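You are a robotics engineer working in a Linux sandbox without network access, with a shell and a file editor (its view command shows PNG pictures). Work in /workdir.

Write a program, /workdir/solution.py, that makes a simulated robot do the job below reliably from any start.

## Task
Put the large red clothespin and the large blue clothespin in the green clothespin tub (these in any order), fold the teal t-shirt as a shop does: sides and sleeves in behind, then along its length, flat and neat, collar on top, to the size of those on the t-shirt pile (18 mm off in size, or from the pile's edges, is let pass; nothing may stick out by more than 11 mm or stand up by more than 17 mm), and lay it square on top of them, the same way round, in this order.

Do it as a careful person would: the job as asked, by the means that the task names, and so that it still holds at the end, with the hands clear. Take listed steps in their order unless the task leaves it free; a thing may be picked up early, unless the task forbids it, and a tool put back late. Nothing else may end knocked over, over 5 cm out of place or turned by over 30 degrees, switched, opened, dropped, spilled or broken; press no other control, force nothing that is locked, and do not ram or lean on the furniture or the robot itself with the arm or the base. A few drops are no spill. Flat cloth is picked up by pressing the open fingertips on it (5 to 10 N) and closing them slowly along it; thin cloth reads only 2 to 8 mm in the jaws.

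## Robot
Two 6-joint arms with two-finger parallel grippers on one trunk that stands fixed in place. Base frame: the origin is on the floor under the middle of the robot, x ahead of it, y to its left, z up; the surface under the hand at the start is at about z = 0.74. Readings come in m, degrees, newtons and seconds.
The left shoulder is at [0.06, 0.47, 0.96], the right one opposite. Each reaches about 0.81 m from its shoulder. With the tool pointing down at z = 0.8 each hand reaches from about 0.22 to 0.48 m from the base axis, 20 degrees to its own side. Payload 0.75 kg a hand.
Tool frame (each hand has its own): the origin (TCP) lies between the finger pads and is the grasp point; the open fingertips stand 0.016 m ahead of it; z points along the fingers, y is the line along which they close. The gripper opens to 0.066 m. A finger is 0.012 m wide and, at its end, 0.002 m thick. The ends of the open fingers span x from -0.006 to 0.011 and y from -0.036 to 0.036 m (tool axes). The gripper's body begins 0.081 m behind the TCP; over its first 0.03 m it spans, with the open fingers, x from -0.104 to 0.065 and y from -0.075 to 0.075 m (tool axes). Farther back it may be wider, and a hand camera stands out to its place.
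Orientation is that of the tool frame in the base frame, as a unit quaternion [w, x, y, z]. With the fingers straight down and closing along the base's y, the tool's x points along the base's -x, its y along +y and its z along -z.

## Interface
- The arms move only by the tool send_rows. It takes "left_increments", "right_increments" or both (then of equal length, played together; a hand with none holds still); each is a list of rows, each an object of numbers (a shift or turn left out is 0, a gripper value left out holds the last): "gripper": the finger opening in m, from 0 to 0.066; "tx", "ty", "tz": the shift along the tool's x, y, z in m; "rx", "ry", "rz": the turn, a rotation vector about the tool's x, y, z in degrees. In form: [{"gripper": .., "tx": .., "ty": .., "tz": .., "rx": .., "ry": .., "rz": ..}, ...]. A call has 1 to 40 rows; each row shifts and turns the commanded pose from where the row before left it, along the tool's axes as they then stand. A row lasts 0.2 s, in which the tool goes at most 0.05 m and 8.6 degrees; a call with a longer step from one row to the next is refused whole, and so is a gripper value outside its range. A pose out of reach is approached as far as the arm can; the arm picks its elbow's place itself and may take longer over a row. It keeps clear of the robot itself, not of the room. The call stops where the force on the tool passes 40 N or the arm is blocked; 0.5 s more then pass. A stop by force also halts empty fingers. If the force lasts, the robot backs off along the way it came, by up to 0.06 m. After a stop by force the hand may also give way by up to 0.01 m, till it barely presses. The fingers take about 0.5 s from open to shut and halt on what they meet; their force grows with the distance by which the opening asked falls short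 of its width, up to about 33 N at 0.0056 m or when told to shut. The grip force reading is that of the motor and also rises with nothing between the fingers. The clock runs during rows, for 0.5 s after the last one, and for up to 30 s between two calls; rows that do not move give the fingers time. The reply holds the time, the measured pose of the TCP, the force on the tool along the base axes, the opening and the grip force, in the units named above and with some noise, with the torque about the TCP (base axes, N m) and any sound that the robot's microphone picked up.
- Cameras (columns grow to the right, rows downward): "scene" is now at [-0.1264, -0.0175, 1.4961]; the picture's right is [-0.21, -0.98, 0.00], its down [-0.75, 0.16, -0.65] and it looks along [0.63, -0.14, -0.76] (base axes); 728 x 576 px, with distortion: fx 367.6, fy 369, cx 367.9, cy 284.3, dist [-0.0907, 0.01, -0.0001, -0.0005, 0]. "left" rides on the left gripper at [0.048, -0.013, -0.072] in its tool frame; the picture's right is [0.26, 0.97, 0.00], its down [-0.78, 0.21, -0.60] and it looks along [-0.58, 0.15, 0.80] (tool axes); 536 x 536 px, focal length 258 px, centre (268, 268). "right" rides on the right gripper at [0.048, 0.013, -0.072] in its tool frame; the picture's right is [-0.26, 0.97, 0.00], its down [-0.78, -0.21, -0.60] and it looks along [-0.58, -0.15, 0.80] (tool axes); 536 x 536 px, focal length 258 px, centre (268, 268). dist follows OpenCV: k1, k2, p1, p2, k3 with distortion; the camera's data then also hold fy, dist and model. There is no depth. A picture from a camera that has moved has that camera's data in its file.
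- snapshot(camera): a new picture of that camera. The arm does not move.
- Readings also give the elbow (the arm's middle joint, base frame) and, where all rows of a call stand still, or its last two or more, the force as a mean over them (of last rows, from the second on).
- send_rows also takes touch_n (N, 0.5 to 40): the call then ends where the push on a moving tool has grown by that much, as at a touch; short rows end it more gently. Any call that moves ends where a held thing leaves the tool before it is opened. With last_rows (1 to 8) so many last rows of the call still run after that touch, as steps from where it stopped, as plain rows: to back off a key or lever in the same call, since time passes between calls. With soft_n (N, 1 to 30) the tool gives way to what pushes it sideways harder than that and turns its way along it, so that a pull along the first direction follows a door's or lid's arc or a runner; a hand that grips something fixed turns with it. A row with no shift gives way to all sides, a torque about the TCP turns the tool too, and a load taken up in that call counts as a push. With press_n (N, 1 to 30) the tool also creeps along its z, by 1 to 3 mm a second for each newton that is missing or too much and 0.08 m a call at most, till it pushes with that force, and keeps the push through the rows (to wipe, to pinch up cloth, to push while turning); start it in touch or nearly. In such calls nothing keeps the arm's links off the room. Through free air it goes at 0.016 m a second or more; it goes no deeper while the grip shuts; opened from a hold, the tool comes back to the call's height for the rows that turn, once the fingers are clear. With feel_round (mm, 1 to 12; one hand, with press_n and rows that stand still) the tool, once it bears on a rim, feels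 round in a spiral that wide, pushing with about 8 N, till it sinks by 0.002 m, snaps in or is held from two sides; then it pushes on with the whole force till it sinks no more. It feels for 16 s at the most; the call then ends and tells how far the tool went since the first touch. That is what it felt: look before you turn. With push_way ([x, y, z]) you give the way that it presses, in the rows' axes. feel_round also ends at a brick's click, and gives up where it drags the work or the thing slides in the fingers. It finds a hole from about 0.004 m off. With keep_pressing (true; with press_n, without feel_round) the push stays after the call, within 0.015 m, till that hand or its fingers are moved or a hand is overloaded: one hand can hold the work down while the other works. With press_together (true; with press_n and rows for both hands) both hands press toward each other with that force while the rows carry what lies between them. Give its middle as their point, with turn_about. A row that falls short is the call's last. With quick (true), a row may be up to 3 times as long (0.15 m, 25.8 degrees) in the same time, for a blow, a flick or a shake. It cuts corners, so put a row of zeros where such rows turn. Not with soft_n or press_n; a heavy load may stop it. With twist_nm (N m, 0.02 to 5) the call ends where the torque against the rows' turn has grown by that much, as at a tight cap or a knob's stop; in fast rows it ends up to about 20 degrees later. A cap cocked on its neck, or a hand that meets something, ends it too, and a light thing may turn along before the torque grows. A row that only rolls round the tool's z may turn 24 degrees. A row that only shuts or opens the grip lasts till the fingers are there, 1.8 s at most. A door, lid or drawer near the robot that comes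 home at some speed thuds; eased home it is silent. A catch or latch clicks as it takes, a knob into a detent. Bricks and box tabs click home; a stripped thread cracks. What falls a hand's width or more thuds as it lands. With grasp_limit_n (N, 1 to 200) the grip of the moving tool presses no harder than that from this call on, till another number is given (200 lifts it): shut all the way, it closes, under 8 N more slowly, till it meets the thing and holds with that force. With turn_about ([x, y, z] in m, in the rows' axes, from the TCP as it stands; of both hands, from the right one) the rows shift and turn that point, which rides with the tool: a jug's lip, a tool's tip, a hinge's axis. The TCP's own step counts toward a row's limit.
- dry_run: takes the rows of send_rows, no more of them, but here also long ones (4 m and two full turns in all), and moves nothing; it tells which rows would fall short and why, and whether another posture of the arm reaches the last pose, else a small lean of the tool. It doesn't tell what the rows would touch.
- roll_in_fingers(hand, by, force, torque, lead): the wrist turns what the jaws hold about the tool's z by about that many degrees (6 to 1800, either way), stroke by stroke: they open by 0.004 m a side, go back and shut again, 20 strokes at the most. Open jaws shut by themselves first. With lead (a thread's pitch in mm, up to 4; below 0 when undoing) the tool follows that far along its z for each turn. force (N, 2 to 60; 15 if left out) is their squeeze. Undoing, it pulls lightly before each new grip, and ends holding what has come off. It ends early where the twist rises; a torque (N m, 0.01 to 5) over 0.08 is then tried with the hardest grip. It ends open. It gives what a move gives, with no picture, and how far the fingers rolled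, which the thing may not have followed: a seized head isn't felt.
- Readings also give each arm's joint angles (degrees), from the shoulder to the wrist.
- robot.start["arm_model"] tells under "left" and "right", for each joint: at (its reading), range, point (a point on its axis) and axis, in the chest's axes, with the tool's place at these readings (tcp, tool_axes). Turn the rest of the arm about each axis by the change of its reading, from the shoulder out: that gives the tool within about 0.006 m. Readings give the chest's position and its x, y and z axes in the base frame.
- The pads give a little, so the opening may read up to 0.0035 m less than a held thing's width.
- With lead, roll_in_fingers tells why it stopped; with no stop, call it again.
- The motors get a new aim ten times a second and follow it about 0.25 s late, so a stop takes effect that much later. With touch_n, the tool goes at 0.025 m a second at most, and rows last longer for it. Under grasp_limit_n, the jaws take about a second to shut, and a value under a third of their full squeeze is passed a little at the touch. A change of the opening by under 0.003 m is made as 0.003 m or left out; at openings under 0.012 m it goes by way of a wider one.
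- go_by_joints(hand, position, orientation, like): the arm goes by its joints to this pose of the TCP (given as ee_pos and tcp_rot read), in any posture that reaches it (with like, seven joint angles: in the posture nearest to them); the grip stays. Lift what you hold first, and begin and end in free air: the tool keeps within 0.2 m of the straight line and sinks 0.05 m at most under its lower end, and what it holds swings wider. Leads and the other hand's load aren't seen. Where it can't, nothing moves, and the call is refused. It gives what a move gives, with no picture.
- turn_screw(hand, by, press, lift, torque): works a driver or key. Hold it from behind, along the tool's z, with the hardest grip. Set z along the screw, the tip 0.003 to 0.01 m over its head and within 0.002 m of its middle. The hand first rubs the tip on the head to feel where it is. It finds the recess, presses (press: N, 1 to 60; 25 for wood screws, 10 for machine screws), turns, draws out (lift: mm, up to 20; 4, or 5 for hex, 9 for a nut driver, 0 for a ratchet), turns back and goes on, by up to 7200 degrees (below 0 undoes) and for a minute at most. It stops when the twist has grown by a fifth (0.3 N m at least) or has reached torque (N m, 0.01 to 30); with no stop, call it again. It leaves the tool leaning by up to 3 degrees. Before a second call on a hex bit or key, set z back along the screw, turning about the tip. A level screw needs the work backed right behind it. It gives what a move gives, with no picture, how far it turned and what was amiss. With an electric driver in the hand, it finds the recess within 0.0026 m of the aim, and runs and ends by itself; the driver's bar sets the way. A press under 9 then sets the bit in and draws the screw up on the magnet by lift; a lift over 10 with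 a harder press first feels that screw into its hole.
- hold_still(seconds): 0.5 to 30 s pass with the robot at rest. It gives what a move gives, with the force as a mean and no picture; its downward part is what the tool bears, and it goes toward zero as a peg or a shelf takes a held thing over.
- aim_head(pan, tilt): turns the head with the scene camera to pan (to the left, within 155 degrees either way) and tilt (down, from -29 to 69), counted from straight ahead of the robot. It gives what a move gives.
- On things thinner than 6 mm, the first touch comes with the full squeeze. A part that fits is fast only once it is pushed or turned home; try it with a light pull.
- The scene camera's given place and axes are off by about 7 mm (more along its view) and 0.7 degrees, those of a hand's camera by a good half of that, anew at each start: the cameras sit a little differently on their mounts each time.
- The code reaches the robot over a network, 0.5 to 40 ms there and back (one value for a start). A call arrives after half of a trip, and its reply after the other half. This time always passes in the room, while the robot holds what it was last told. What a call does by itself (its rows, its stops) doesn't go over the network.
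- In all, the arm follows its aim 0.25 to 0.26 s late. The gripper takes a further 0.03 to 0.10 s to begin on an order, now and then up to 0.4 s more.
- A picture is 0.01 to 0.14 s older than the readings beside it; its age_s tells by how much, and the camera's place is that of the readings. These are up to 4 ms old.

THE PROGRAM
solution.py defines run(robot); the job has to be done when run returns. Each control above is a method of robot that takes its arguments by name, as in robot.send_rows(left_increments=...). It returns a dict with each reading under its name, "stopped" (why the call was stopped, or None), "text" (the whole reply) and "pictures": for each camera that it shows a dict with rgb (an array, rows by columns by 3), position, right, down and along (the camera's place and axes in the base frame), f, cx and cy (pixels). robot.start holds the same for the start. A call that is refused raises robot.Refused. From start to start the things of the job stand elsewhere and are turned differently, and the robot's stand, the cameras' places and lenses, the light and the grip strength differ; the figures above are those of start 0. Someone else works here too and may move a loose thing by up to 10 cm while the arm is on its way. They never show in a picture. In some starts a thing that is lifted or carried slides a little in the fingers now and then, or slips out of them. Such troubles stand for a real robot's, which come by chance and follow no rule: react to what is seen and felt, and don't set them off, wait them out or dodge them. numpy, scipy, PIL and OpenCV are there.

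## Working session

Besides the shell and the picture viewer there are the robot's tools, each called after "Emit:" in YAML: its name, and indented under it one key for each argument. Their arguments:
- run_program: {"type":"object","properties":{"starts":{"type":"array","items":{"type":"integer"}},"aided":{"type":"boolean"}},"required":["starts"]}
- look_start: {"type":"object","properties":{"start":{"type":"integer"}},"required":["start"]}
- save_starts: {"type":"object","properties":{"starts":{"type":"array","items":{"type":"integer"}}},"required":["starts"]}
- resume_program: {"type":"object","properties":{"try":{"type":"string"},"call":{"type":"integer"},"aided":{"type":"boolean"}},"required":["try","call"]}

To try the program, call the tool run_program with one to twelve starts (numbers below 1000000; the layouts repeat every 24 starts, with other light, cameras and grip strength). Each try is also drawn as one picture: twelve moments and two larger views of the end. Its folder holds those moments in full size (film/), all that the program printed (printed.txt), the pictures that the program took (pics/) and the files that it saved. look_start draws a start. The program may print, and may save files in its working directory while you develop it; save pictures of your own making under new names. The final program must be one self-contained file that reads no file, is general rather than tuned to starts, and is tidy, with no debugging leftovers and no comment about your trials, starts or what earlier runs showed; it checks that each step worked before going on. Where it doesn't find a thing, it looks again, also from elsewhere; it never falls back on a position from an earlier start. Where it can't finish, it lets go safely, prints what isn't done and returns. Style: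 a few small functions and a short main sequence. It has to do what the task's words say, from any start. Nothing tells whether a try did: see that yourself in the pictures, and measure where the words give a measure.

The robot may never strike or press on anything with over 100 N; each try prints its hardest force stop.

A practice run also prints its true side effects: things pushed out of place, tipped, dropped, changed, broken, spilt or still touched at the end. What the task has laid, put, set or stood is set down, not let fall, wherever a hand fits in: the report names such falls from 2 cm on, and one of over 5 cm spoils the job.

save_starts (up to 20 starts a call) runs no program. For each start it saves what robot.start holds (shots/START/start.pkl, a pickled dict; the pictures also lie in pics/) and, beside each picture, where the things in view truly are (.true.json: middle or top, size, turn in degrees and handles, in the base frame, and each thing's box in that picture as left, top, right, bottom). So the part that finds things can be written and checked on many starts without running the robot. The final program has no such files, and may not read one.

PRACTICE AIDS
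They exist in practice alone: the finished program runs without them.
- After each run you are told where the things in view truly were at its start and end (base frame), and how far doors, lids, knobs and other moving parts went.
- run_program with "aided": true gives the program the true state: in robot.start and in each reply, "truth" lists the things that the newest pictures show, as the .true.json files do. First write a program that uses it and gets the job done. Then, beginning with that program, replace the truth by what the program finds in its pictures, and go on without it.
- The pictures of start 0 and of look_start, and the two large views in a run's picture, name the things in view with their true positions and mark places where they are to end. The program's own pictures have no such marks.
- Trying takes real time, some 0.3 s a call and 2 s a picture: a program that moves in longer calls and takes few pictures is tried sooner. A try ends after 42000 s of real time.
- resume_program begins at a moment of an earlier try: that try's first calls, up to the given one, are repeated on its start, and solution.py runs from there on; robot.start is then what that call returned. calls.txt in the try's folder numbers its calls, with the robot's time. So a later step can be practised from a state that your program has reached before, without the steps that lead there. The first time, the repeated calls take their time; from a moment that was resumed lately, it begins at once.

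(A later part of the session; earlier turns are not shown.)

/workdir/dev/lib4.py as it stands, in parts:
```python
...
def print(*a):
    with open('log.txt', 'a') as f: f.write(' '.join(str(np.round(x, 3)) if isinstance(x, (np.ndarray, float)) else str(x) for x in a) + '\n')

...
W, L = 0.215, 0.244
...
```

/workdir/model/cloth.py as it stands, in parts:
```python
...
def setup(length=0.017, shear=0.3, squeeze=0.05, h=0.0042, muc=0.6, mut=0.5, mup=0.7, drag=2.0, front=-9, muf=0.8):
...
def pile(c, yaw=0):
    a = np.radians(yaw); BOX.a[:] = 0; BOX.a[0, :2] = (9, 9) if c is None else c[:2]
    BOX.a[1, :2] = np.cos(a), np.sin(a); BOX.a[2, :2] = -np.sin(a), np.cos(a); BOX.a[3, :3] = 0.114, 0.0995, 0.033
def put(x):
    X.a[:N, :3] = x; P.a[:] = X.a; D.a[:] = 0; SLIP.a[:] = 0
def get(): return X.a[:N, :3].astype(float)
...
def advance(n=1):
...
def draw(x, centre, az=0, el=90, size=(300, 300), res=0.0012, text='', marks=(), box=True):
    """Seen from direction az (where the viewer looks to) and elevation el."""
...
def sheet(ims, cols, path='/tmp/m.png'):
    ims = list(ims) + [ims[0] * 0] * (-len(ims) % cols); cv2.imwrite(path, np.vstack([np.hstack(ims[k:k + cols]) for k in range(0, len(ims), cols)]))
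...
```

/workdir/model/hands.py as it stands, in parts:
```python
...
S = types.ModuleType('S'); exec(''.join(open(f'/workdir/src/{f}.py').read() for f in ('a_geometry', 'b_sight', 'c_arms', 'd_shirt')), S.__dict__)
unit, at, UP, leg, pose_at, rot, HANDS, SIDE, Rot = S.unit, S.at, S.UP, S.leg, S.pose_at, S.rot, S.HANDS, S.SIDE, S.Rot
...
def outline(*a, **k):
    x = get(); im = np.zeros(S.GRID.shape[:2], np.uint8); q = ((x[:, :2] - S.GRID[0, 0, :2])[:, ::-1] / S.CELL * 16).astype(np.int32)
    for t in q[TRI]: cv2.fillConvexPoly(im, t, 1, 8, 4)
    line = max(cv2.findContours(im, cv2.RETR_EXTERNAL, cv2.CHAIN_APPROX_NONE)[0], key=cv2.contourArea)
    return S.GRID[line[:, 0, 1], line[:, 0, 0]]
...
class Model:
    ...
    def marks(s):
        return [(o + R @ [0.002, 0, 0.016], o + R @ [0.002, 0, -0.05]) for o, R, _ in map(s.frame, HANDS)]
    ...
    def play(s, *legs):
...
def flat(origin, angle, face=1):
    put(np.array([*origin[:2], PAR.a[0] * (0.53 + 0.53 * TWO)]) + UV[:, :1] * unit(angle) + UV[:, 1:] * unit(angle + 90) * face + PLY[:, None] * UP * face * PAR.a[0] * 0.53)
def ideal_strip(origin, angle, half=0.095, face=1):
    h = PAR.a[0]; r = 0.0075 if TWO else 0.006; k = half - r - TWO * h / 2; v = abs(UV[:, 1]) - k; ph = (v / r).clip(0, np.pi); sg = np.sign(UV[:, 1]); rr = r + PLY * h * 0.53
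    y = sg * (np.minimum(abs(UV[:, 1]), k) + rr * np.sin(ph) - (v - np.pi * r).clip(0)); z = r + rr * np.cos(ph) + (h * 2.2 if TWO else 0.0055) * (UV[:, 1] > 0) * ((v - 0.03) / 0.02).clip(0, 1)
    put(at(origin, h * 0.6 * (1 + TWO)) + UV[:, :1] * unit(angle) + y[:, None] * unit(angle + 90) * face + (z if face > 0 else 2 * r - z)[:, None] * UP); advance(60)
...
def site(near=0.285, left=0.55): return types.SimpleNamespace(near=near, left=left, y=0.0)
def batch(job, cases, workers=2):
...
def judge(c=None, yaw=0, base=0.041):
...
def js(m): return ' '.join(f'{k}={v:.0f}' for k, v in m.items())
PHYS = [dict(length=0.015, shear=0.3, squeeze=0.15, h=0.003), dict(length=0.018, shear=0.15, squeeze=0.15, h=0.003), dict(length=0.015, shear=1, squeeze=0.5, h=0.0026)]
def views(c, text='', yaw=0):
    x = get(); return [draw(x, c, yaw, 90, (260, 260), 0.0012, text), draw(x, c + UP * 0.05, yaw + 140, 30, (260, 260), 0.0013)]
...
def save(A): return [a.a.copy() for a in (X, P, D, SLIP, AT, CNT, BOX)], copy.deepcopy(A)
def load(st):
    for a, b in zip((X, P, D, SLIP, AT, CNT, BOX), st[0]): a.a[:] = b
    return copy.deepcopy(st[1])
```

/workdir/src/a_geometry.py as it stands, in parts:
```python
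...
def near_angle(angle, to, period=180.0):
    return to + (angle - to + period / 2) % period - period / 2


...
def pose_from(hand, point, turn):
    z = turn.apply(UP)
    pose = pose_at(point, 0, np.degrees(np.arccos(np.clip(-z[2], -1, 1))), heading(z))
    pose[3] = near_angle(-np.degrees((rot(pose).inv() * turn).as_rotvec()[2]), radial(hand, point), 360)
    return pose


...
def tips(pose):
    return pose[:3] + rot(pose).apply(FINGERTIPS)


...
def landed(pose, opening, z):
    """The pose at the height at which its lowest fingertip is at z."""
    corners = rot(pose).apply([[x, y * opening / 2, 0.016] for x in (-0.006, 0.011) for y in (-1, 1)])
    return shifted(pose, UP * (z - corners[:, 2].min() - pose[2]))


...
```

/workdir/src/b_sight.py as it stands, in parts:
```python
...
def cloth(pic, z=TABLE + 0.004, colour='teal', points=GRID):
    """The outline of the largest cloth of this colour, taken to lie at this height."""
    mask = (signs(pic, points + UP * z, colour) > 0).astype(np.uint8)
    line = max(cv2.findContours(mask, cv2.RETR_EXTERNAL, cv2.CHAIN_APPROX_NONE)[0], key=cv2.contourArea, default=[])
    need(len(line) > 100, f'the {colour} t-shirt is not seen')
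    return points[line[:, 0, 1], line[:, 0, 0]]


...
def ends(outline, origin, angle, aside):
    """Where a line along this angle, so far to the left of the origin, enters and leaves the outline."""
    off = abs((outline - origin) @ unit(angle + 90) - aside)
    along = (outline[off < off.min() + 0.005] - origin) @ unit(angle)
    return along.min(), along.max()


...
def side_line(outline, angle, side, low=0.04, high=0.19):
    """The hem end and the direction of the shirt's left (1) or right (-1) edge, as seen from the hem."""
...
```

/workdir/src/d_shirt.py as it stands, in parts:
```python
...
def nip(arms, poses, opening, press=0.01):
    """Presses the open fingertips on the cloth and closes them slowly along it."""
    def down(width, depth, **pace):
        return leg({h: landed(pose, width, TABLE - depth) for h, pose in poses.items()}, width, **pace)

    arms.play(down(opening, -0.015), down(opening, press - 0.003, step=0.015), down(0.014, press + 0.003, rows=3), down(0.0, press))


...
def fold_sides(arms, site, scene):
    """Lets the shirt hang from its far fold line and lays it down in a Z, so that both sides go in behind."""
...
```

```bash
cd /workdir; for s in 0 4 5 6 15 16; do echo "== $s"; grep VARIANT runs/023_start$s/log.txt; grep -v '!!' runs/023_start$s/log.txt | sed -n '/>> take_middle/,/end0/p' | grep -v -e offset -e 'snap [lr]' | cut -c1-150 | tail -n 24 | sed 's/ r=[0-9]*//; s/  */ /g'; done | cut -c1-125
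```

```text
== 0
VARIANT 0.095 0.042 0.062
>> take_middle ['pic']
<< strip_of ['[..]', -79.12, [0.391, 0.114, 0.0]]
#91 t=186.9 r [0.318 0.101 0.784] [16 19 5] err=[0 1 2] F=[-1.6, -8.4, 2.3] w=0.0626
#93 t=189.4 r [0.335 0.11 0.76 ] [16 23 7] err=[ 1 7 11] F=[2.9, 8.1, 6.6] w=0.007
#94 t=190.9 r [0.329 0.104 0.764] [11 49 9] err=[2 2 0] F=[2.1, 3.9, 1.6] w=0.007
#95 t=196.2 l [0.462 0.126 0.785] [-169 -14 -3] err=[ 1 -2 3] F=[-4.2, 3.1, 2.7] w=0.0623
#97 t=198.2 l [0.451 0.118 0.763] [-169 -13 -4] err=[ 7 -7 15] F=[-5.1, 4.5, 13.0] w=0.0078
<< take_middle -79.12
>> lay_on_pile [-79.12, [[0.414, -0.272, 0.0], 23.026]]
#98 t=205.6 l [ 0.507 -0.153 1.052] [-102 47 -60] err=[ 4 1 -6] F=[-7.0, 16.0, -0.7] w=0.006
#98 t=205.6 r [ 0.56 -0.281 1.062] [110 -11 45] err=[-2 3 -4] F=[-17.5, -1.3, -4.2] w=0.0068
#99 t=211.2 l [ 0.298 -0.256 0.818] [-72 24 -60] err=[11 6 19] F=[0.6, -0.9, 3.1] w=0.0054
#99 t=211.2 r [ 0.337 -0.37 0.821] [118 4 33] err=[7 7 8] F=[2.6, 0.5, 3.1] w=0.0068
#100 t=211.9 l [ 0.298 -0.256 0.818] [-72 24 -60] err=[0 0 0] F=[-0.9, 1.0, 3.8] w=0.0054
#100 t=211.9 r [ 0.336 -0.371 0.821] [118 4 33] err=[-1 -1 -1] F=[2.0, 0.4, 0.9] w=0.0068
#101 t=218.9 l [ 0.284 -0.224 0.815] [-71 23 -58] err=[ -2 3 -25] F=[3.0, -6.1, -10.3] w=0.0236
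#101 t=218.9 r [ 0.326 -0.388 0.851] [118 3 33] err=[-9 1 -7] F=[-1.5, 1.1, -6.0] w=0.0239
#102 t=223.5 l [0.33 0.497 0.99 ] [ 0 -1 -1] err=[ 0 -3 -10] F=[-6.1, -1.0, -1.8] w=0.0236
#102 t=223.5 r [ 0.326 -0.5 0.991] [ 0 -2 0] err=[-5 0 -9] F=[-0.5, -0.3, -4.7] w=0.0239
#103 snap scene end0 own=[[0.474, -0.219, 0.79], [0.5, -0.3, 0.787], [0.423, -0.272, 0.786], [0.453, -0.297, 0.803]] neck=[0.
== 4
VARIANT 0.095 0.032 0.062
>> take_middle ['pic']
<< strip_of ['[..]', -76.856, [0.392, 0.124, 0.0]]
#90 t=178.7 r [0.325 0.098 0.765] [19 20 5] err=[ -2 -11 -18] F=[-5.3, -14.1, 3.3] w=0.061
#92 t=180.9 r [0.334 0.115 0.758] [19 25 8] err=[5 0 9] F=[-2.6, -6.2, 13.9] w=0.0062
#93 t=182.0 r [0.328 0.103 0.761] [19 23 6] err=[ -1 -13 -29] F=[5.1, 15.1, -0.3] w=0.0622
#94 t=184.1 r [0.334 0.116 0.758] [19 25 8] err=[ 4 1 12] F=[-3.9, -11.1, 15.4] w=0.0078
#95 t=185.4 r [0.328 0.106 0.756] [13 48 10] err=[ 5 -8 -8] F=[2.8, 8.6, 2.5] w=0.0074
#96 t=190.7 l [0.444 0.145 0.767] [-166 -17 -2] err=[ -8 7 -15] F=[5.5, -2.6, 5.3] w=0.0598
#98 t=192.7 l [0.446 0.131 0.765] [-166 -14 -4] err=[ 4 -1 17] F=[1.0, 0.4, 29.1] w=0.0102
<< take_middle -76.856
>> lay_on_pile [-76.856, [[0.387, -0.261, 0.0], 22.932]]
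#99 t=199.9 l [ 0.482 -0.143 1.023] [-77 31 -53] err=[ 3 0 -38] F=[-10.7, 14.7, -3.6] w=0.0062
#99 t=199.9 r [ 0.539 -0.268 1.056] [113 -17 41] err=[ 4 5 -10] F=[-19.6, -2.3, -5.7] w=0.007
#100 t=204.1 l [ 0.287 -0.222 0.814] [-72 29 -39] err=[35 19 4] F=[0.6, 15.2, 7.4] w=0.0062
#100 t=204.1 r [ 0.316 -0.363 0.825] [118 4 30] err=[13 3 11] F=[5.4, 1.8, -3.5] w=0.0069
#101 t=204.8 l [ 0.287 -0.222 0.814] [-72 29 -39] err=[0 0 0] F=[-0.4, 13.7, 7.3] w=0.0062
#101 t=204.8 r [ 0.316 -0.364 0.824] [118 4 30] err=[ 0 0 -1] F=[7.3, 1.1, -4.5] w=0.0069
#102 t=221.4 l [ 0.256 -0.2 0.819] [-73 28 -38] err=[-15 1 -25] F=[3.0, -16.4, -4.1] w=0.0245
#102 t=221.4 r [ 0.306 -0.382 0.858] [118 3 30] err=[-7 -1 -4] F=[-2.2, 0.4, -5.4] w=0.024
#103 t=225.5 l [0.32 0.49 0.991] [-1 -1 -1] err=[-10 -10 -9] F=[-5.0, -0.6, -2.6] w=0.0245
#103 t=225.5 r [ 0.324 -0.5 0.997] [ 0 -1 0] err=[-7 0 -3] F=[-6.1, 1.2, -3.5] w=0.024
#104 snap scene end0 own=[[0.46, -0.223, 0.795], [0.487, -0.264, 0.798], [0.415, -0.211, 0.806], [0.424, -0.304, 0.809]] neck
== 5
VARIANT 0.089 0.032 0.062
>> take_middle ['pic']
<< strip_of ['[..]', -78.811, [0.392, 0.121, 0.0]]
#115 t=240.4 r [0.314 0.106 0.785] [16 22 6] err=[-2 0 2] F=[-3.7, -13.8, 2.4] w=0.0627
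#117 t=243.0 r [0.32 0.116 0.763] [16 23 8] err=[-2 7 14] F=[-1.2, -1.1, 9.2] w=0.0075
#118 t=244.4 r [0.315 0.11 0.768] [11 49 10] err=[0 2 4] F=[1.3, 3.3, 1.9] w=0.007
#119 t=249.8 l [0.469 0.138 0.785] [-168 -14 -2] err=[4 2 3] F=[-3.3, 2.3, 2.6] w=0.0623
#121 t=251.9 l [0.462 0.132 0.758] [-169 -13 -3] err=[ 7 -1 10] F=[-1.8, 1.1, 8.6] w=0.0062
#122 t=253.1 l [0.456 0.136 0.777] [-168 -14 -2] err=[ 0 4 -11] F=[8.5, -5.6, -4.1] w=0.0623
#123 t=255.1 l [0.461 0.131 0.758] [-168 -13 -3] err=[ 6 -2 12] F=[-4.7, 3.9, 11.8] w=0.0066
<< take_middle -78.811
>> lay_on_pile [-78.811, [[0.409, -0.258, 0.0], 22.011]]
#124 t=262.1 l [ 0.495 -0.132 1.052] [-66 31 -59] err=[-4 -2 -9] F=[-12.0, 11.5, -2.6] w=0.0062
#124 t=262.1 r [ 0.556 -0.278 1.065] [110 -10 45] err=[-5 5 -1] F=[-6.3, 1.1, -0.5] w=0.0068
#125 t=266.8 l [ 0.289 -0.221 0.813] [-75 30 -38] err=[20 6 2] F=[-1.8, 16.7, 8.7] w=0.0066
#125 t=266.8 r [ 0.324 -0.367 0.816] [117 4 33] err=[-4 7 2] F=[-3.3, 0.6, 1.7] w=0.0068
#126 t=269.7 l [ 0.262 -0.2 0.819] [-75 29 -37] err=[ 8 5 -22] F=[3.8, -17.4, -5.1] w=0.024
#126 t=269.7 r [ 0.317 -0.387 0.846] [116 3 33] err=[-8 5 -4] F=[-0.6, 1.1, -6.0] w=0.0238
#127 t=273.8 l [0.33 0.497 1. ] [0 0 0] err=[ 0 -3 0] F=[-5.7, -1.7, -3.3] w=0.024
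#127 t=273.8 r [ 0.325 -0.499 0.992] [ 0 -1 2] err=[-5 1 -8] F=[-0.6, -0.1, -4.5] w=0.0238
#128 snap scene end0 own=[[0.508, -0.189, 0.792], [0.479, -0.329, 0.789], [0.457, -0.249, 0.796], [0.449, -0.309, 0.816]] nec
== 6
VARIANT 0.095 0.05 0.066
#185 t=361.3 l [0.454 0.123 0.762] [-167 -12 -5] err=[10 -7 17] F=[0.0, -1.9, 10.1] w=0.0072
<< take_middle -77.35
>> lay_on_pile [-77.35, [[0.409, -0.264, 0.0], 19.359]]
#186 t=368.0 l [ 0.499 -0.121 1.056] [-74 42 -67] err=[-20 56 3] F=[-5.0, 4.8, 5.8] w=0.0065
#186 t=368.0 r [ 0.53 -0.224 1.057] [108 -11 44] err=[-21 49 -8] F=[-14.1, -1.8, -4.5] w=0.0061
#187 t=369.1 l [ 0.5 -0.12 1.056] [-74 43 -67] err=[1 1 1] F=[-6.3, 6.6, 3.6] w=0.0065
#187 t=369.1 r [ 0.53 -0.224 1.058] [109 -11 44] err=[0 0 0] F=[-12.8, -2.1, -4.4] w=0.0061
#188 t=370.9 l [ 0.519 -0.146 1.032] [-71 49 -71] err=[237 101 223] F=[-2.1, 12.8, 2.2] w=0.0065
#188 t=370.9 r [ 0.547 -0.26 1.038] [110 -14 43] err=[233 92 225] F=[-15.3, -0.8, -3.3] w=0.0061
#189 t=372.0 l [ 0.516 -0.156 1.019] [-72 48 -72] err=[235 91 209] F=[-2.8, 14.7, 2.9] w=0.0065
#189 t=372.0 r [ 0.542 -0.266 1.008] [111 -13 42] err=[228 86 195] F=[14.7, 3.9, 1.1] w=0.0061
#190 t=374.2 l [ 0.487 -0.172 0.974] [-74 41 -67] err=[206 75 165] F=[1.6, -4.1, -7.9] w=0.0065
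#190 t=374.2 r [ 0.506 -0.286 0.975] [113 -7 41] err=[192 65 162] F=[11.4, 2.4, -0.3] w=0.0061
#191 t=378.2 l [ 0.285 -0.25 0.835] [-86 22 -55] err=[ 4 -3 26] F=[-3.3, -1.2, -0.4] w=0.0065
#191 t=378.2 r [ 0.319 -0.35 0.821] [114 8 32] err=[5 2 8] F=[-2.2, 2.2, 3.5] w=0.0061
#192 t=385.3 l [ 0.271 -0.222 0.84 ] [-89 20 -54] err=[ 0 -2 5] F=[-0.5, -13.6, -6.8] w=0.0243
#192 t=385.3 r [ 0.311 -0.368 0.85 ] [114 7 32] err=[ 0 2 -1] F=[2.1, 0.7, -4.8] w=0.0239
#193 t=386.2 l [ 0.274 -0.219 0.884] [-87 21 -54] err=[ -56 -719 -116] F=[0.0, -7.6, -5.4] w=0.0243
#193 t=386.2 r [ 0.309 -0.368 0.919] [114 6 32] err=[-21 132 -81] F=[0.2, 2.1, -4.4] w=0.0239
#194 t=387.6 l [ 0.275 -0.114 0.906] [-76 19 -46] err=[ -55 -614 -94] F=[3.4, -11.0, -2.3] w=0.0243
#194 t=387.6 r [ 0.311 -0.39 0.936] [94 5 26] err=[-19 110 -64] F=[0.0, 0.3, -5.0] w=0.0239
#195 t=388.3 l [ 0.275 -0.113 0.906] [-76 19 -46] err=[0 0 0] F=[3.6, -11.2, -3.6] w=0.0243
#195 t=388.3 r [ 0.31 -0.39 0.936] [94 5 26] err=[0 0 0] F=[0.8, 0.9, -4.9] w=0.0239
#196 snap scene end0 own=[[0.449, -0.233, 0.79], [0.491, -0.261, 0.792], [0.445, -0.263, 0.793], [0.438, -0.326, 0.804]] neck
== 15
VARIANT 0.089 0.05 0.066
>> take_middle ['pic']
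<< strip_of ['[..]', -77.932, [0.388, 0.126, 0.0]]
#85 t=170.1 r [0.323 0.111 0.786] [17 25 7] err=[1 0 3] F=[-4.4, -15.0, 2.8] w=0.066
#87 t=172.2 r [0.352 0.122 0.76 ] [22 28 12] err=[ 4 4 10] F=[0.3, -0.3, 6.7] w=0.0068
#88 t=173.3 r [0.346 0.12 0.772] [12 49 11] err=[4 3 8] F=[1.0, -0.1, 2.8] w=0.0068
#89 t=178.7 l [0.456 0.141 0.785] [-167 -13 -3] err=[5 1 3] F=[1.1, -0.7, 2.2] w=0.0638
#91 t=180.7 l [0.431 0.126 0.764] [-167 -12 -4] err=[13 -6 16] F=[2.6, -0.5, 16.2] w=0.0118
<< take_middle -77.932
>> lay_on_pile [-77.932, [[0.358, -0.267, 0.0], 25.71]]
#92 t=187.9 l [ 0.457 -0.165 1.048] [-69 32 -58] err=[ 2 -2 -13] F=[-9.8, 13.7, -2.1] w=0.0068
#92 t=187.9 r [ 0.5 -0.252 1.061] [115 -20 41] err=[ 1 1 -5] F=[-4.4, -0.1, -2.0] w=0.0065
#93 t=192.4 l [ 0.263 -0.263 0.816] [-69 22 -56] err=[24 19 16] F=[-0.5, 0.3, 2.5] w=0.0068
#93 t=192.4 r [ 0.286 -0.348 0.827] [119 6 31] err=[17 8 13] F=[5.7, -1.6, -2.7] w=0.0065
#94 t=193.2 l [ 0.263 -0.263 0.815] [-68 21 -56] err=[-1 0 -1] F=[-0.6, 2.7, 3.1] w=0.0068
#94 t=193.2 r [ 0.286 -0.348 0.827] [119 6 31] err=[0 0 0] F=[6.2, -1.5, -2.4] w=0.0065
#95 t=204.9 l [ 0.253 -0.232 0.817] [-68 21 -55] err=[ 1 2 -23] F=[1.1, -10.6, -9.5] w=0.0232
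#95 t=204.9 r [ 0.275 -0.363 0.86 ] [120 5 30] err=[-8 2 -3] F=[-0.2, 2.0, -5.0] w=0.0243
#96 t=209.4 l [0.33 0.495 0.986] [-1 -1 -2] err=[ 0 -5 -14] F=[-5.6, -0.8, -2.9] w=0.0236
#96 t=209.4 r [ 0.323 -0.497 0.998] [1 0 0] err=[-7 3 -2] F=[-5.7, 1.4, -3.8] w=0.0243
#97 snap scene end0 own=[[0.425, -0.249, 0.787], [0.446, -0.275, 0.79], [0.4, -0.251, 0.801], [0.411, -0.305, 0.83]] neck=[0.
== 16
VARIANT 0.095 0.042 0.062
>> take_middle ['pic']
<< strip_of ['[..]', -78.488, [0.392, 0.12, 0.0]]
#85 t=168.2 r [0.317 0.104 0.782] [17 19 5] err=[ 0 -1 -1] F=[-6.4, -16.4, 2.8] w=0.0629
#87 t=170.9 r [0.337 0.113 0.765] [16 26 8] err=[ 5 6 15] F=[-0.9, -1.1, 9.4] w=0.0078
#88 t=172.2 r [0.329 0.109 0.769] [11 49 10] err=[2 3 5] F=[1.2, 2.0, 3.2] w=0.0075
#89 t=177.6 l [0.465 0.133 0.786] [-168 -13 -3] err=[ 2 -1 4] F=[1.2, 0.1, 1.7] w=0.0615
#91 t=179.7 l [0.452 0.129 0.758] [-168 -13 -4] err=[ 3 -5 9] F=[-1.5, -0.1, 8.8] w=0.0075
<< take_middle -78.488
>> lay_on_pile [-78.488, [[0.36, -0.271, 0.0], 20.136]]
#92 t=186.7 l [ 0.451 -0.158 1.057] [-82 31 -58] err=[-5 -3 -4] F=[-8.4, 11.9, -2.2] w=0.007
#92 t=186.7 r [ 0.505 -0.282 1.064] [111 -17 43] err=[-6 11 -2] F=[-14.4, 2.6, -4.0] w=0.007
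#93 t=191.2 l [ 0.241 -0.241 0.818] [-78 21 -43] err=[14 1 7] F=[-0.5, 12.7, 5.3] w=0.0072
#93 t=191.2 r [ 0.273 -0.368 0.816] [114 8 27] err=[1 6 2] F=[3.8, 1.6, -3.0] w=0.007
#94 t=192.9 l [ 0.223 -0.216 0.824] [-79 20 -42] err=[ 6 3 -18] F=[3.1, -16.0, -4.2] w=0.0235
#94 t=192.9 r [ 0.263 -0.384 0.849] [114 7 27] err=[-4 6 -3] F=[-1.2, 2.2, -6.0] w=0.0241
#95 t=197.4 l [0.323 0.498 0.997] [ 1 0 -1] err=[-7 -2 -3] F=[-5.6, -1.7, -3.1] w=0.0235
#95 t=197.4 r [ 0.326 -0.496 0.996] [ 1 -1 1] err=[-4 4 -4] F=[-5.9, 1.5, -3.6] w=0.0241
#96 snap scene end0 own=[[0.45, -0.216, 0.787], [0.463, -0.279, 0.793], [0.349, -0.258, 0.797], [0.391, -0.328, 0.8]] neck=[0
```

```bash
cd /workdir; for s in 4 5 6 ; do echo "== $s"; sed -n '/>> lay_on_pile/,/end0/p' runs/023_start$s/log.txt | grep '!!' | sort | uniq | cut -c1-230; done; cat dev/fake.py; python3 - <<'E'
import pickle,numpy as np
s=pickle.load(open('/workdir/shots/0/start.pkl','rb'))
m=s['arm_model']['left']
print({k:(v if k!='joints' else '') for k,v in m.items()} if isinstance(m,dict) else '')
for j in (m['joints'] if isinstance(m,dict) else m): print(j)
E
```

```text
== 4
   !! left hand out of reach, approached as far as the arm can: row 18 (row 18: the arm would meet the robot's body; short by 0.013 m and 3.0 degrees)
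   !! the right wrist leant on something, up to 6 N
== 5
== 6
   !! left hand out of reach, approached as far as the arm can: row 2 (row 2: joint 6 at its end (1 is at the shoulder); short by 0.025 m and 1.0 degrees)
   !! left hand out of reach, approached as far as the arm can: row 3 (row 3: joint 6 at its end (1 is at the shoulder); short by 0.016 m and 4.0 degrees)
   !! left hand out of reach, approached as far as the arm can: row 3 (row 3: joint 6 at its end (1 is at the shoulder); short by 0.018 m and 2.0 degrees)
   !! left hand out of reach, approached as far as the arm can: row 30 (row 30: the arm can't take that pose from this posture; short by 0.007 m and 2.0 degrees)
   !! left hand out of reach, approached as far as the arm can: row 4 (row 4: joint 6 at its end (1 is at the shoulder); short by 0.021 m and 3.0 degrees)
   !! left hand out of reach, approached as far as the arm can: row 4 (row 4: the arm can't take that pose from this posture; short by 0.018 m and 4.0 degrees)
"""Run solution.py against a kinematic stand-in that replays given pictures."""
import sys, pickle, json, os, numpy as np
sys.path.insert(0,'/workdir/dev'); from cam import load
from scipy.spatial.transform import Rotation as Rot
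class Fake:
    class Refused(Exception): pass
    def __init__(s,n,pics):
        s.start=pickle.load(open(f'/workdir/shots/{n}/start.pkl','rb')); s.truth=json.load(open(f'/workdir/shots/{n}/pics/000_scene.true.json'))['things']
        s.start['truth']=s.truth; s.r=dict(s.start); s.pics=pics; s.rows=0; s.tag=None
    def aim_head(s,**k): return s.r
    def send_rows(s,**k):
        s.r=dict(s.r); s.r['stopped']=None; s.r['text']=''
        for h in ('left','right'):
            rows=k.get(h+'_increments',[]); assert len(rows)<=40
            p=np.array(s.r[h+'_ee_pos'],float); R=Rot.from_quat(np.roll(s.r[h+'_tcp_rot'],-1))
            for row in rows:
                t=[row.get(a,0) for a in ('tx','ty','tz')]; w=[row.get(a,0) for a in ('rx','ry','rz')]
                assert np.linalg.norm(t)<=0.05 and np.linalg.norm(w)<=8.6,(t,w)
                p=p+R.apply(t); R=R*Rot.from_rotvec(w,degrees=True)
                if 'gripper' in row: assert 0<=row['gripper']<=0.066; s.r[h+'_grip_width']=max(row['gripper'],0.004)
                sh=np.array([0.06,0.47 if h=='left' else -0.47,0.96]); d=np.linalg.norm(p-R.apply([0,0,0.2])-sh)
                if d>0.596: print('FAR',h,np.round(p,3),round(d,3))
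                w=p-R.apply([0,0,0.2])-sh; yw=np.degrees(np.arctan2(w[1],w[0])); el=np.degrees(np.arcsin(w[2]/d)-np.arccos(min((d*d-0.0035)/(0.6*d),1)))
                F=Rot.from_euler('ZY',[yw,-(90+el)],degrees=True)*Rot.from_matrix(np.diag([-1.,1,-1])); q=(F.inv()*R).as_euler('ZYZ',degrees=True)
                if abs(q[0])>135 or q[1]<12 or q[1]>122 or abs(q[2])>171: print('WRIST',h,np.round(p,3),np.round(q),'t',s.r['t'])
                body=p+R.apply([[x,y,-0.081] for x in (-0.104,0.065) for y in (-0.075,0.075)])
                if body[:,2].min()<0.742: print('LOW',h,np.round(p,3),round(body[:,2].min(),3))
                if ((body[:,0]<0.17)&(body[:,2]<0.835)).any(): print('PLATE',h,np.round(p,3))
            s.r[h+'_ee_pos']=list(p); s.r[h+'_tcp_rot']=list(np.roll(R.as_quat(),1))
        s.rows+=max(len(v) for a,v in k.items() if a.endswith('increments')); s.r['t']=round(s.r['t']+0.5+0.2*max(len(v) for a,v in k.items() if a.endswith('increments')),1)
        return s.r
    def snapshot(s,camera):
        tag=sys._getframe(2).f_locals.get('tag')
        p,tr=s.pics(camera,tag)
        return {'pictures':{camera:p},'truth':tr or s.truth}
{'at': [59.7, 9.74, 0.0, 71.22, 0.05, 100.23, 59.54], 'range': [[-175.0, 175.0], [-104.0, 70.0], [0.0, 0.0], [2.0, 178.0], [-175.0, 175.0], [-105.0, 126.0], [-175.0, 175.0]], 'point': [[0.06, 0.47, -0.0481], [0.06, 0.47, 0.0], [0.06, 0.47, 0.0], [0.1152, 0.3755, 0.2856], [0.2149, 0.2049, 0.317], [0.2647, 0.1197, 0.3327], [0.2635, 0.1215, 0.228]], 'axis': [[0.0, 0.0, -1.0], [0.8634, 0.5045, 0.0], [0.0, 0.0, 0.0], [0.8634, 0.5045, 0.0], [-0.4982, 0.8527, -0.1571], [0.8635, 0.5043, -0.0009], [0.0113, -0.0176, 0.9998]], 'slides': [False, False, False, False, False, False, False], 'tcp': [0.2625, 0.1232, 0.133], 'tool_axes': [[-0.9999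, 0.0022, 0.0105], [0.0023, 0.9998, 0.0176], [-0.0105, 0.0176, -0.9998]]}Traceback (most recent call last):
  File "<stdin>", line 5, in <module>
KeyError: 'joints'
```

View /workdir/runs/023_start5/film.png

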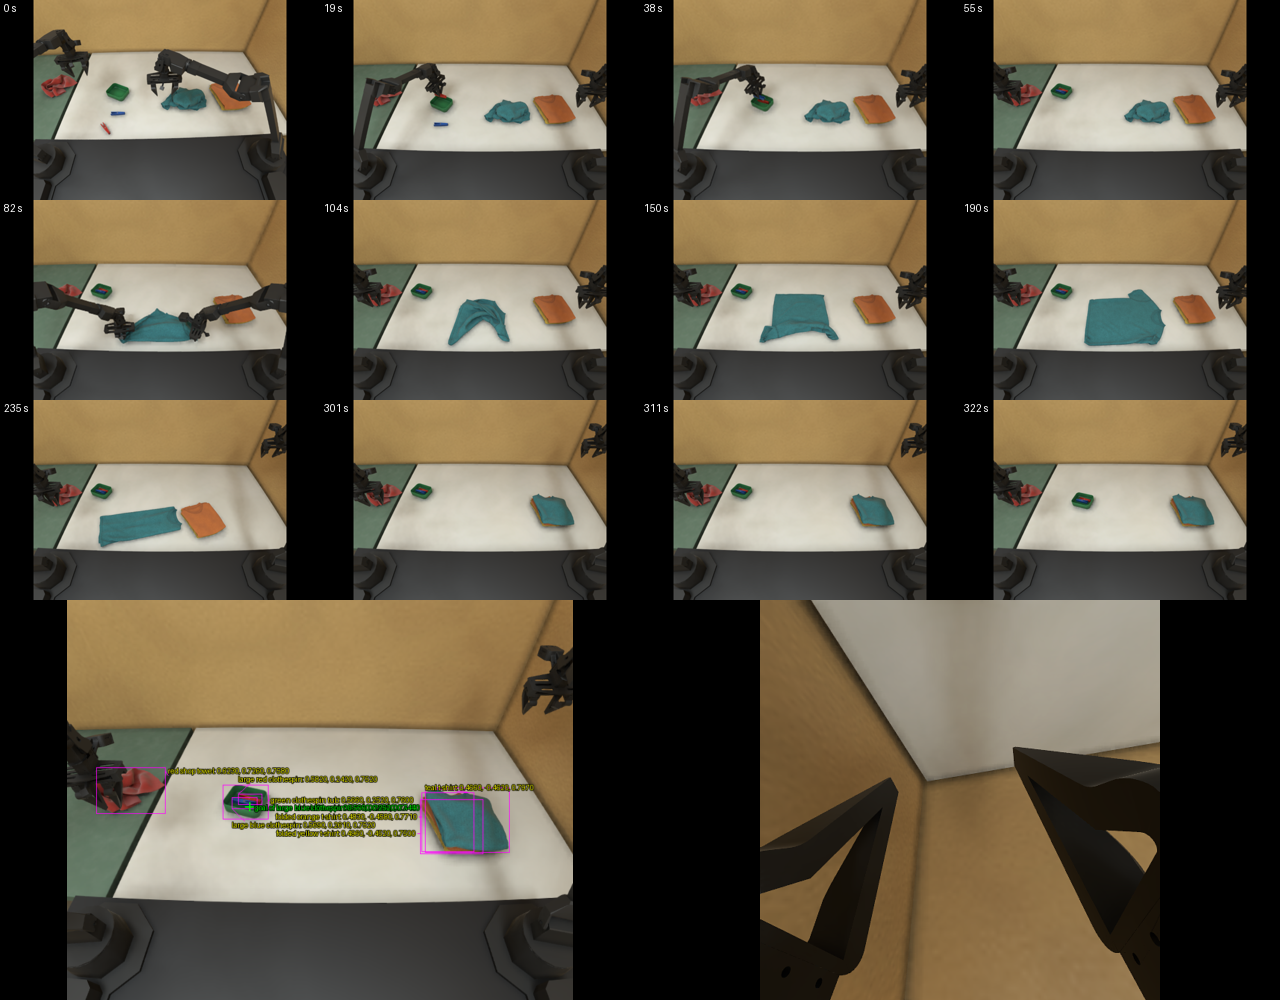

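```bash
cd /workdir/model; cat > t5.py <<'E'
from hands import *
def widths(o):
    cs,an=zip(*(S.side_line(o,-80,s,0.08,0.36) for s in (1,-1))); org,a=np.mean(cs,0),np.mean(an)
    e=np.array([S.ends(o,org+unit(a)*u,a+90,0) for u in (0.02,0.1,0.2,0.3,0.38,0.42)])
    return f"a={a:.0f} len={((o-org)@unit(a)).max():.3f} mid={np.round((org+unit(a)*0.238)[:2],3)} far={(e[:,1]*1000).astype(int)} near={(e[:,0]*1000).astype(int)}"
def job(ph):
    setup(**PHYS[ph]); flat([0.445,0.225],-90); A=Model()
    S.fold_sides(A,site(),{}); x=get(); np.save(f'strip{ph}.npy',x); print(ph,widths(outline()),x[:,2].max().round(3))
    return [draw(x,[0.4,0.12,0],0,el,(400,250),0.0015,str(ph)) for el in (90,-90)]
if __name__=='__main__':
    sheet(sum(batch(job,[0,1,2]),[]),2)
    R=types.ModuleType('R'); exec(''.join(open(f'/workdir/src/{f}.py').read() for f in ('a_geometry','b_sight')),R.__dict__)
    for s in (0,3,4,5,6,7,10,15,16,17):
        f=f'/workdir/runs/023_start{s}/tag_foldontopile0.npz'
        if os.path.exists(f):
            p={k:(v if v.ndim else float(v)) for k,v in np.load(f).items()}; print(s,widths(R.cloth(p,0.748)))
E
export OMP_NUM_THREADS=1 OPENBLAS_NUM_THREADS=1; time python3 t5.py; cp /tmp/m.png /tmp/m1.png; cd ..; COLS=4 python3 dev/view.py 023 0,4,5,6,7,15,16,17 foldontopile0 0.2 0.58 -0.17 0.43 0.0015 0.748
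```

```text
0 a=-79 len=0.478 mid=[0.382 0.124] far=[111 107 106 107 108 109] near=[-107 -108 -107 -107 -107 -107] 0.023
2 a=-80 len=0.482 mid=[0.385 0.125] far=[110 110 111 111 112 111] near=[-111 -110 -110 -110 -110 -110] 0.024
1 a=-80 len=0.480 mid=[0.381 0.125] far=[107 107 105 107 109 110] near=[-106 -105 -106 -106 -108 -108] 0.024
0 a=-79 len=0.486 mid=[0.39  0.115] far=[94 94 94 95 97 97] near=[-95 -92 -95 -95 -92 -88]
3 a=-77 len=0.483 mid=[0.398 0.141] far=[95 93 90 90 87 86] near=[-86 -94 -92 -90 -82 -75]
4 a=-77 len=0.482 mid=[0.393 0.121] far=[92 88 86 85 87 83] near=[-90 -88 -86 -85 -83 -83]
5 a=-79 len=0.486 mid=[0.392 0.123] far=[102 100  97  95  94  93] near=[-111  -98 -100  -95  -92  -90]
6 a=-77 len=0.476 mid=[0.403 0.113] far=[97 92 89 85 83 84] near=[-104  -91  -89  -85  -81  -78]
7 a=-74 len=0.468 mid=[0.386 0.102] far=[149 139 125 113 106 107] near=[-110 -129 -139 -112  -87  -74]
10 a=-81 len=0.485 mid=[0.386 0.136] far=[103 101  86 100 111 115] near=[-106  -87 -100  -98  -94  -86]
15 a=-78 len=0.487 mid=[0.388 0.128] far=[90 86 87 86 88 88] near=[-92 -85 -88 -87 -85 -83]
16 a=-78 len=0.479 mid=[0.393 0.114] far=[101  97  95  96  97  99] near=[-99 -94 -97 -95 -91 -87]
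17 a=-81 len=0.488 mid=[0.389 0.123] far=[ 95  97 101 108 112 115] near=[ -75  -92 -104 -107 -102  -94]
real	0m20.962s
user	0m0.649s
sys	0m0.198s
```

View /tmp/m.png

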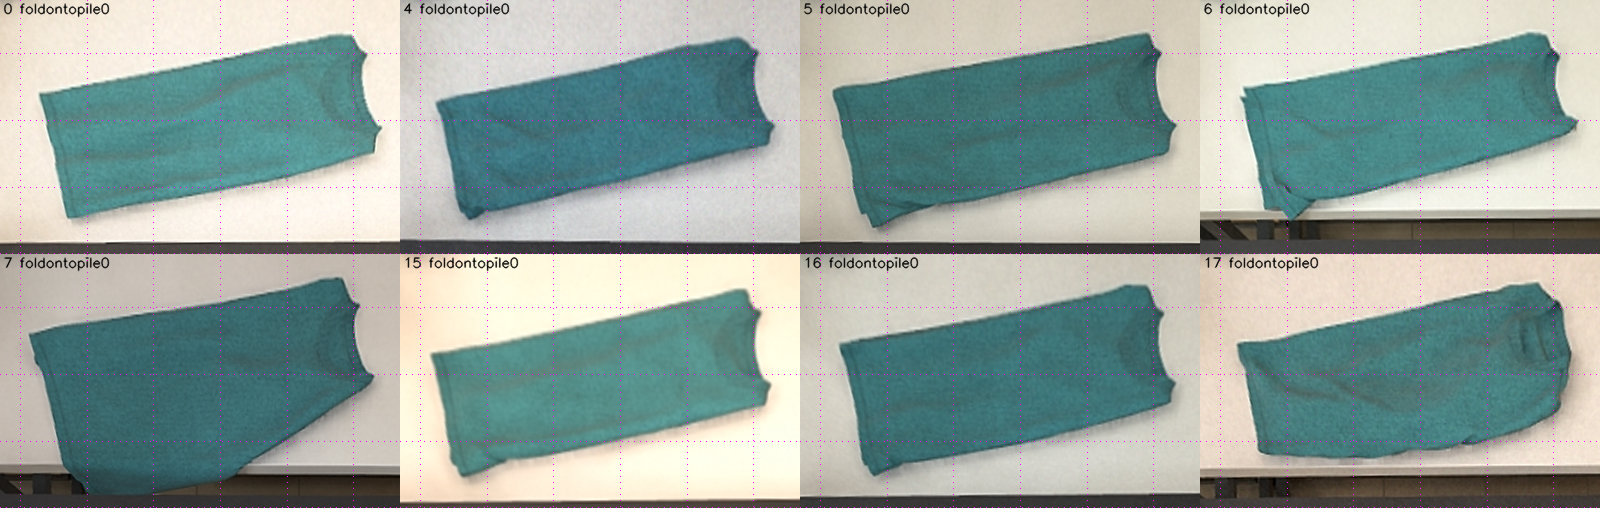

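View /tmp/m1.png

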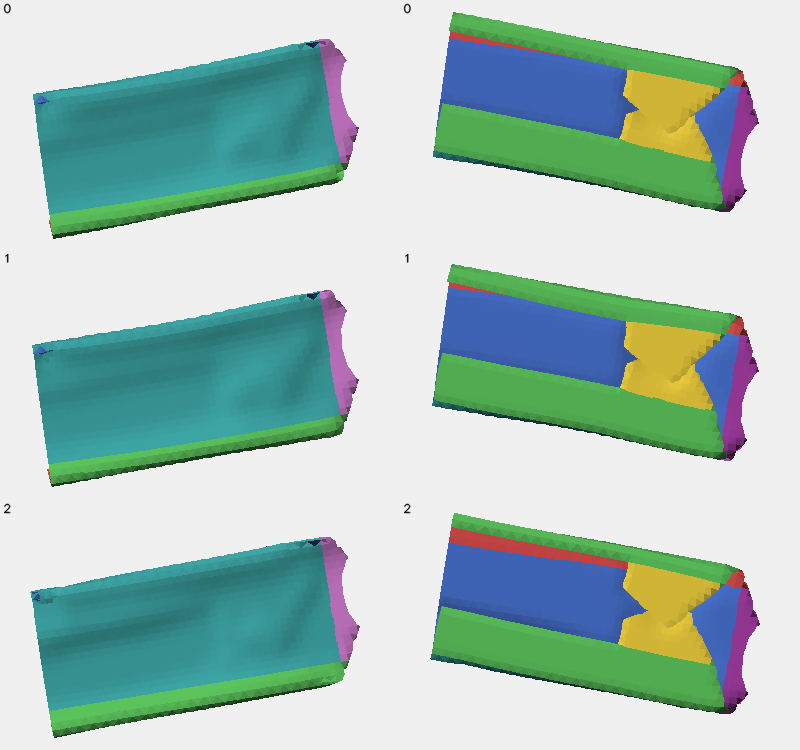

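```bash
cd /workdir/model; cat > mh.py <<'E'
"""M-hang in a plain frame: strip along +x, hem at x = 0.3, middle line y = 0."""
from hands import *
S.strain=lambda *a:-1
def hp(h,p,out,pitch=0,twist=0):
    R=Rot.from_euler('xyz',[-SIDE[h]*out,-pitch,twist],degrees=True)*rot(pose_at(p,-90*SIDE[h]))
    q=S.pose_from(h,p-R.apply(S.FINGERTIPS),R); q[3]=S.near_angle(q[3],-90*SIDE[h],360); return q
two=lambda v: dict(zip(HANDS,v if isinstance(v,(tuple,list)) else (v,v)))
BASE=dict(ph=0,half=0.102,inset=0.036,lean=38,bite=0.06,du=0,twist=0,roll=14,wider=0.014,p0=30,p1=30,tilt=0,pause=2,along=0.25,upper=0.247,slack=0,lift=0.015)
def strip(ph,half):
    setup(**PHYS[ph]); f=f'/tmp/strip_{ph}_{half}.npy'
    if os.path.exists(f): put(np.load(f))
    else: ideal_strip([0.3,0],0,half); advance(40); np.save(f,get())
def grab(A,k):
    o=outline(); m=o[:,0].max()-k['upper']; lo,hi=S.ends(o,at([m,0],0),90,0); I,L,U,W=(two(k[n]) for n in ('inset','lean','du','twist'))
    Ps={h:hp(h,np.array([m+U[h],e,0.74]),L[h],0,W[h]) for h,e in (('right',lo+I['right']),('left',hi-I['left']))}
    A.play(leg({h:S.landed(p,k['bite'],0.8) for h,p in Ps.items()},k['bite'])); S.nip(A,Ps,k['bite'])
    return {h:S.tips(A.aim[h]) for h in HANDS},(lo+hi)/2
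def fold(A,T,mid,k,shots=None):
    L,R=two(k['lean']),two(k['roll']); x=(T['left'][0]+T['right'][0])/2
    def hold(xx,z,part=1,pitch=0,step=0.03): return leg({h:hp(h,np.array([xx,T[h][1]+SIDE[h]*k['wider']*part/2,0.74+z+SIDE[h]*k['tilt']/2*part]),L[h]+R[h]*part,pitch) for h in HANDS},step=step)
    A.play(hold(x,0.08,0.5,step=0.02),hold(x,0.3,1,k['p0']),leg(HANDS,rows=k['pause']))
    if shots is not None: shots+=[draw(get(),np.array([x,0,0.18]),az,el,(260,260),0.0013,'',A.marks()) for az,el in ((0,40),(90,10))]
    c=np.array([x+0.122-k['along'],mid,0]); pile(c,0); s=k['along']-0.255
    over=lambda al,hh,f,step=0.022: hold(c[0]+al+s*(1-f)-0.122,0.041+hh,1,k['p0']+(k['p1']-k['p0'])*f,step)
    A.play(over(0.255,0.24,0),over(0.235,0.205-k['slack'],0.1),over(0.17,0.15-k['slack'],0.4),over(0.1,0.085-k['slack'],0.8),over(0.045,0.04,1),over(0.022,k['lift'],1,0.015))
    A.play(leg(HANDS,0.024,rows=3),leg(HANDS,rows=2)); return c
def trial(var,shots=None):
    k={**BASE,**var}; strip(k['ph'],k['half']); A=Model(); T,mid=grab(A,k); c=fold(A,T,mid,k,shots); return c,judge(c)
def show(cases,cols=8,hang=False):
    def job(var):
        ims=[]; c,r=trial(var,ims if hang else None); print(var,js(r),flush=True); return ims+views(c,str(var).replace("'",''))[:1+hang]
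    sheet(sum(batch(job,cases),[]),cols)
E
cat > t6.py <<'E'
from mh import *
V=[{},dict(p0=0),dict(p0=45),dict(du=(0.005,-0.005)),dict(du=(0.01,-0.01)),dict(twist=(0,15)),dict(twist=(-15,15)),dict(twist=(15,-15)),dict(tilt=0.012),dict(wider=0.0),dict(wider=0.028),dict(bite=0.045)]
show([dict(ph=p,**v) for v in V for p in (0,2)],8)
E
export OMP_NUM_THREADS=1 OPENBLAS_NUM_THREADS=1; time python3 t6.py | sort
```

```text
{'ph': 0, 'bite': 0.045} W=228 Wx=236 L=233 Lx=248 sL=3 sR=5 sN=3 sF=12 cu=9 cv=-1 top=39 up=11
{'ph': 0, 'du': (0.005, -0.005)} W=220 Wx=228 L=234 Lx=251 sL=3 sR=5 sN=4 sF=13 cu=4 cv=6 top=44 up=18
{'ph': 0, 'du': (0.01, -0.01)} W=221 Wx=239 L=236 Lx=253 sL=4 sR=14 sN=3 sF=14 cu=4 cv=8 top=46 up=20
{'ph': 0, 'p0': 0} W=218 Wx=233 L=237 Lx=253 sL=8 sR=7 sN=3 sF=13 cu=2 cv=0 top=42 up=12
{'ph': 0, 'p0': 45} W=219 Wx=236 L=234 Lx=250 sL=8 sR=9 sN=2 sF=14 cu=5 cv=-2 top=39 up=12
{'ph': 0, 'tilt': 0.012} W=226 Wx=249 L=234 Lx=250 sL=12 sR=11 sN=2 sF=14 cu=4 cv=-2 top=42 up=18
{'ph': 0, 'twist': (-15, 15)} W=231 Wx=242 L=234 Lx=249 sL=6 sR=5 sN=2 sF=13 cu=4 cv=1 top=41 up=15
{'ph': 0, 'twist': (0, 15)} W=230 Wx=245 L=235 Lx=250 sL=11 sR=4 sN=2 sF=13 cu=4 cv=-4 top=50 up=25
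{'ph': 0, 'twist': (15, -15)} W=222 Wx=238 L=234 Lx=250 sL=9 sR=7 sN=3 sF=13 cu=5 cv=-1 top=42 up=16
{'ph': 0, 'wider': 0.028} W=233 Wx=252 L=235 Lx=249 sL=12 sR=7 sN=1 sF=13 cu=2 cv=2 top=39 up=15
{'ph': 0, 'wider': 0.0} W=219 Wx=231 L=233 Lx=246 sL=4 sR=8 sN=1 sF=12 cu=4 cv=-2 top=41 up=13
{'ph': 0} W=226 Wx=238 L=233 Lx=247 sL=6 sR=6 sN=1 sF=13 cu=4 cv=1 top=39 up=12
{'ph': 2, 'bite': 0.045} W=211 Wx=223 L=235 Lx=250 sL=6 sR=6 sN=1 sF=14 cu=11 cv=-0 top=39 up=9
{'ph': 2, 'du': (0.005, -0.005)} W=215 Wx=229 L=236 Lx=251 sL=11 sR=3 sN=1 sF=14 cu=6 cv=10 top=43 up=18
{'ph': 2, 'du': (0.01, -0.01)} W=218 Wx=238 L=230 Lx=242 sL=7 sR=13 sN=1 sF=11 cu=1 cv=5 top=54 up=26
{'ph': 2, 'p0': 0} W=217 Wx=233 L=232 Lx=250 sL=13 sR=3 sN=4 sF=14 cu=-1 cv=6 top=45 up=12
{'ph': 2, 'p0': 45} W=217 Wx=242 L=234 Lx=248 sL=16 sR=9 sN=1 sF=13 cu=3 cv=3 top=51 up=25
{'ph': 2, 'tilt': 0.012} W=216 Wx=233 L=230 Lx=245 sL=13 sR=4 sN=2 sF=13 cu=4 cv=4 top=58 up=26
{'ph': 2, 'twist': (-15, 15)} W=224 Wx=235 L=231 Lx=249 sL=10 sR=1 sN=5 sF=13 cu=-0 cv=6 top=50 up=16
{'ph': 2, 'twist': (0, 15)} W=219 Wx=234 L=229 Lx=243 sL=7 sR=8 sN=2 sF=12 cu=2 cv=-4 top=49 up=15
{'ph': 2, 'twist': (15, -15)} W=219 Wx=239 L=228 Lx=246 sL=11 sR=9 sN=4 sF=14 cu=3 cv=2 top=42 up=11
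{'ph': 2, 'wider': 0.028} W=219 Wx=242 L=234 Lx=248 sL=17 sR=6 sN=0 sF=14 cu=3 cv=8 top=49 up=23
{'ph': 2, 'wider': 0.0} W=214 Wx=234 L=234 Lx=249 sL=14 sR=6 sN=2 sF=13 cu=-0 cv=2 top=46 up=16
{'ph': 2} W=213 Wx=229 L=233 Lx=247 sL=12 sR=4 sN=1 sF=13 cu=4 cv=6 top=53 up=22
real	2m17.667s
user	0m0.445s
sys	0m0.059s
```

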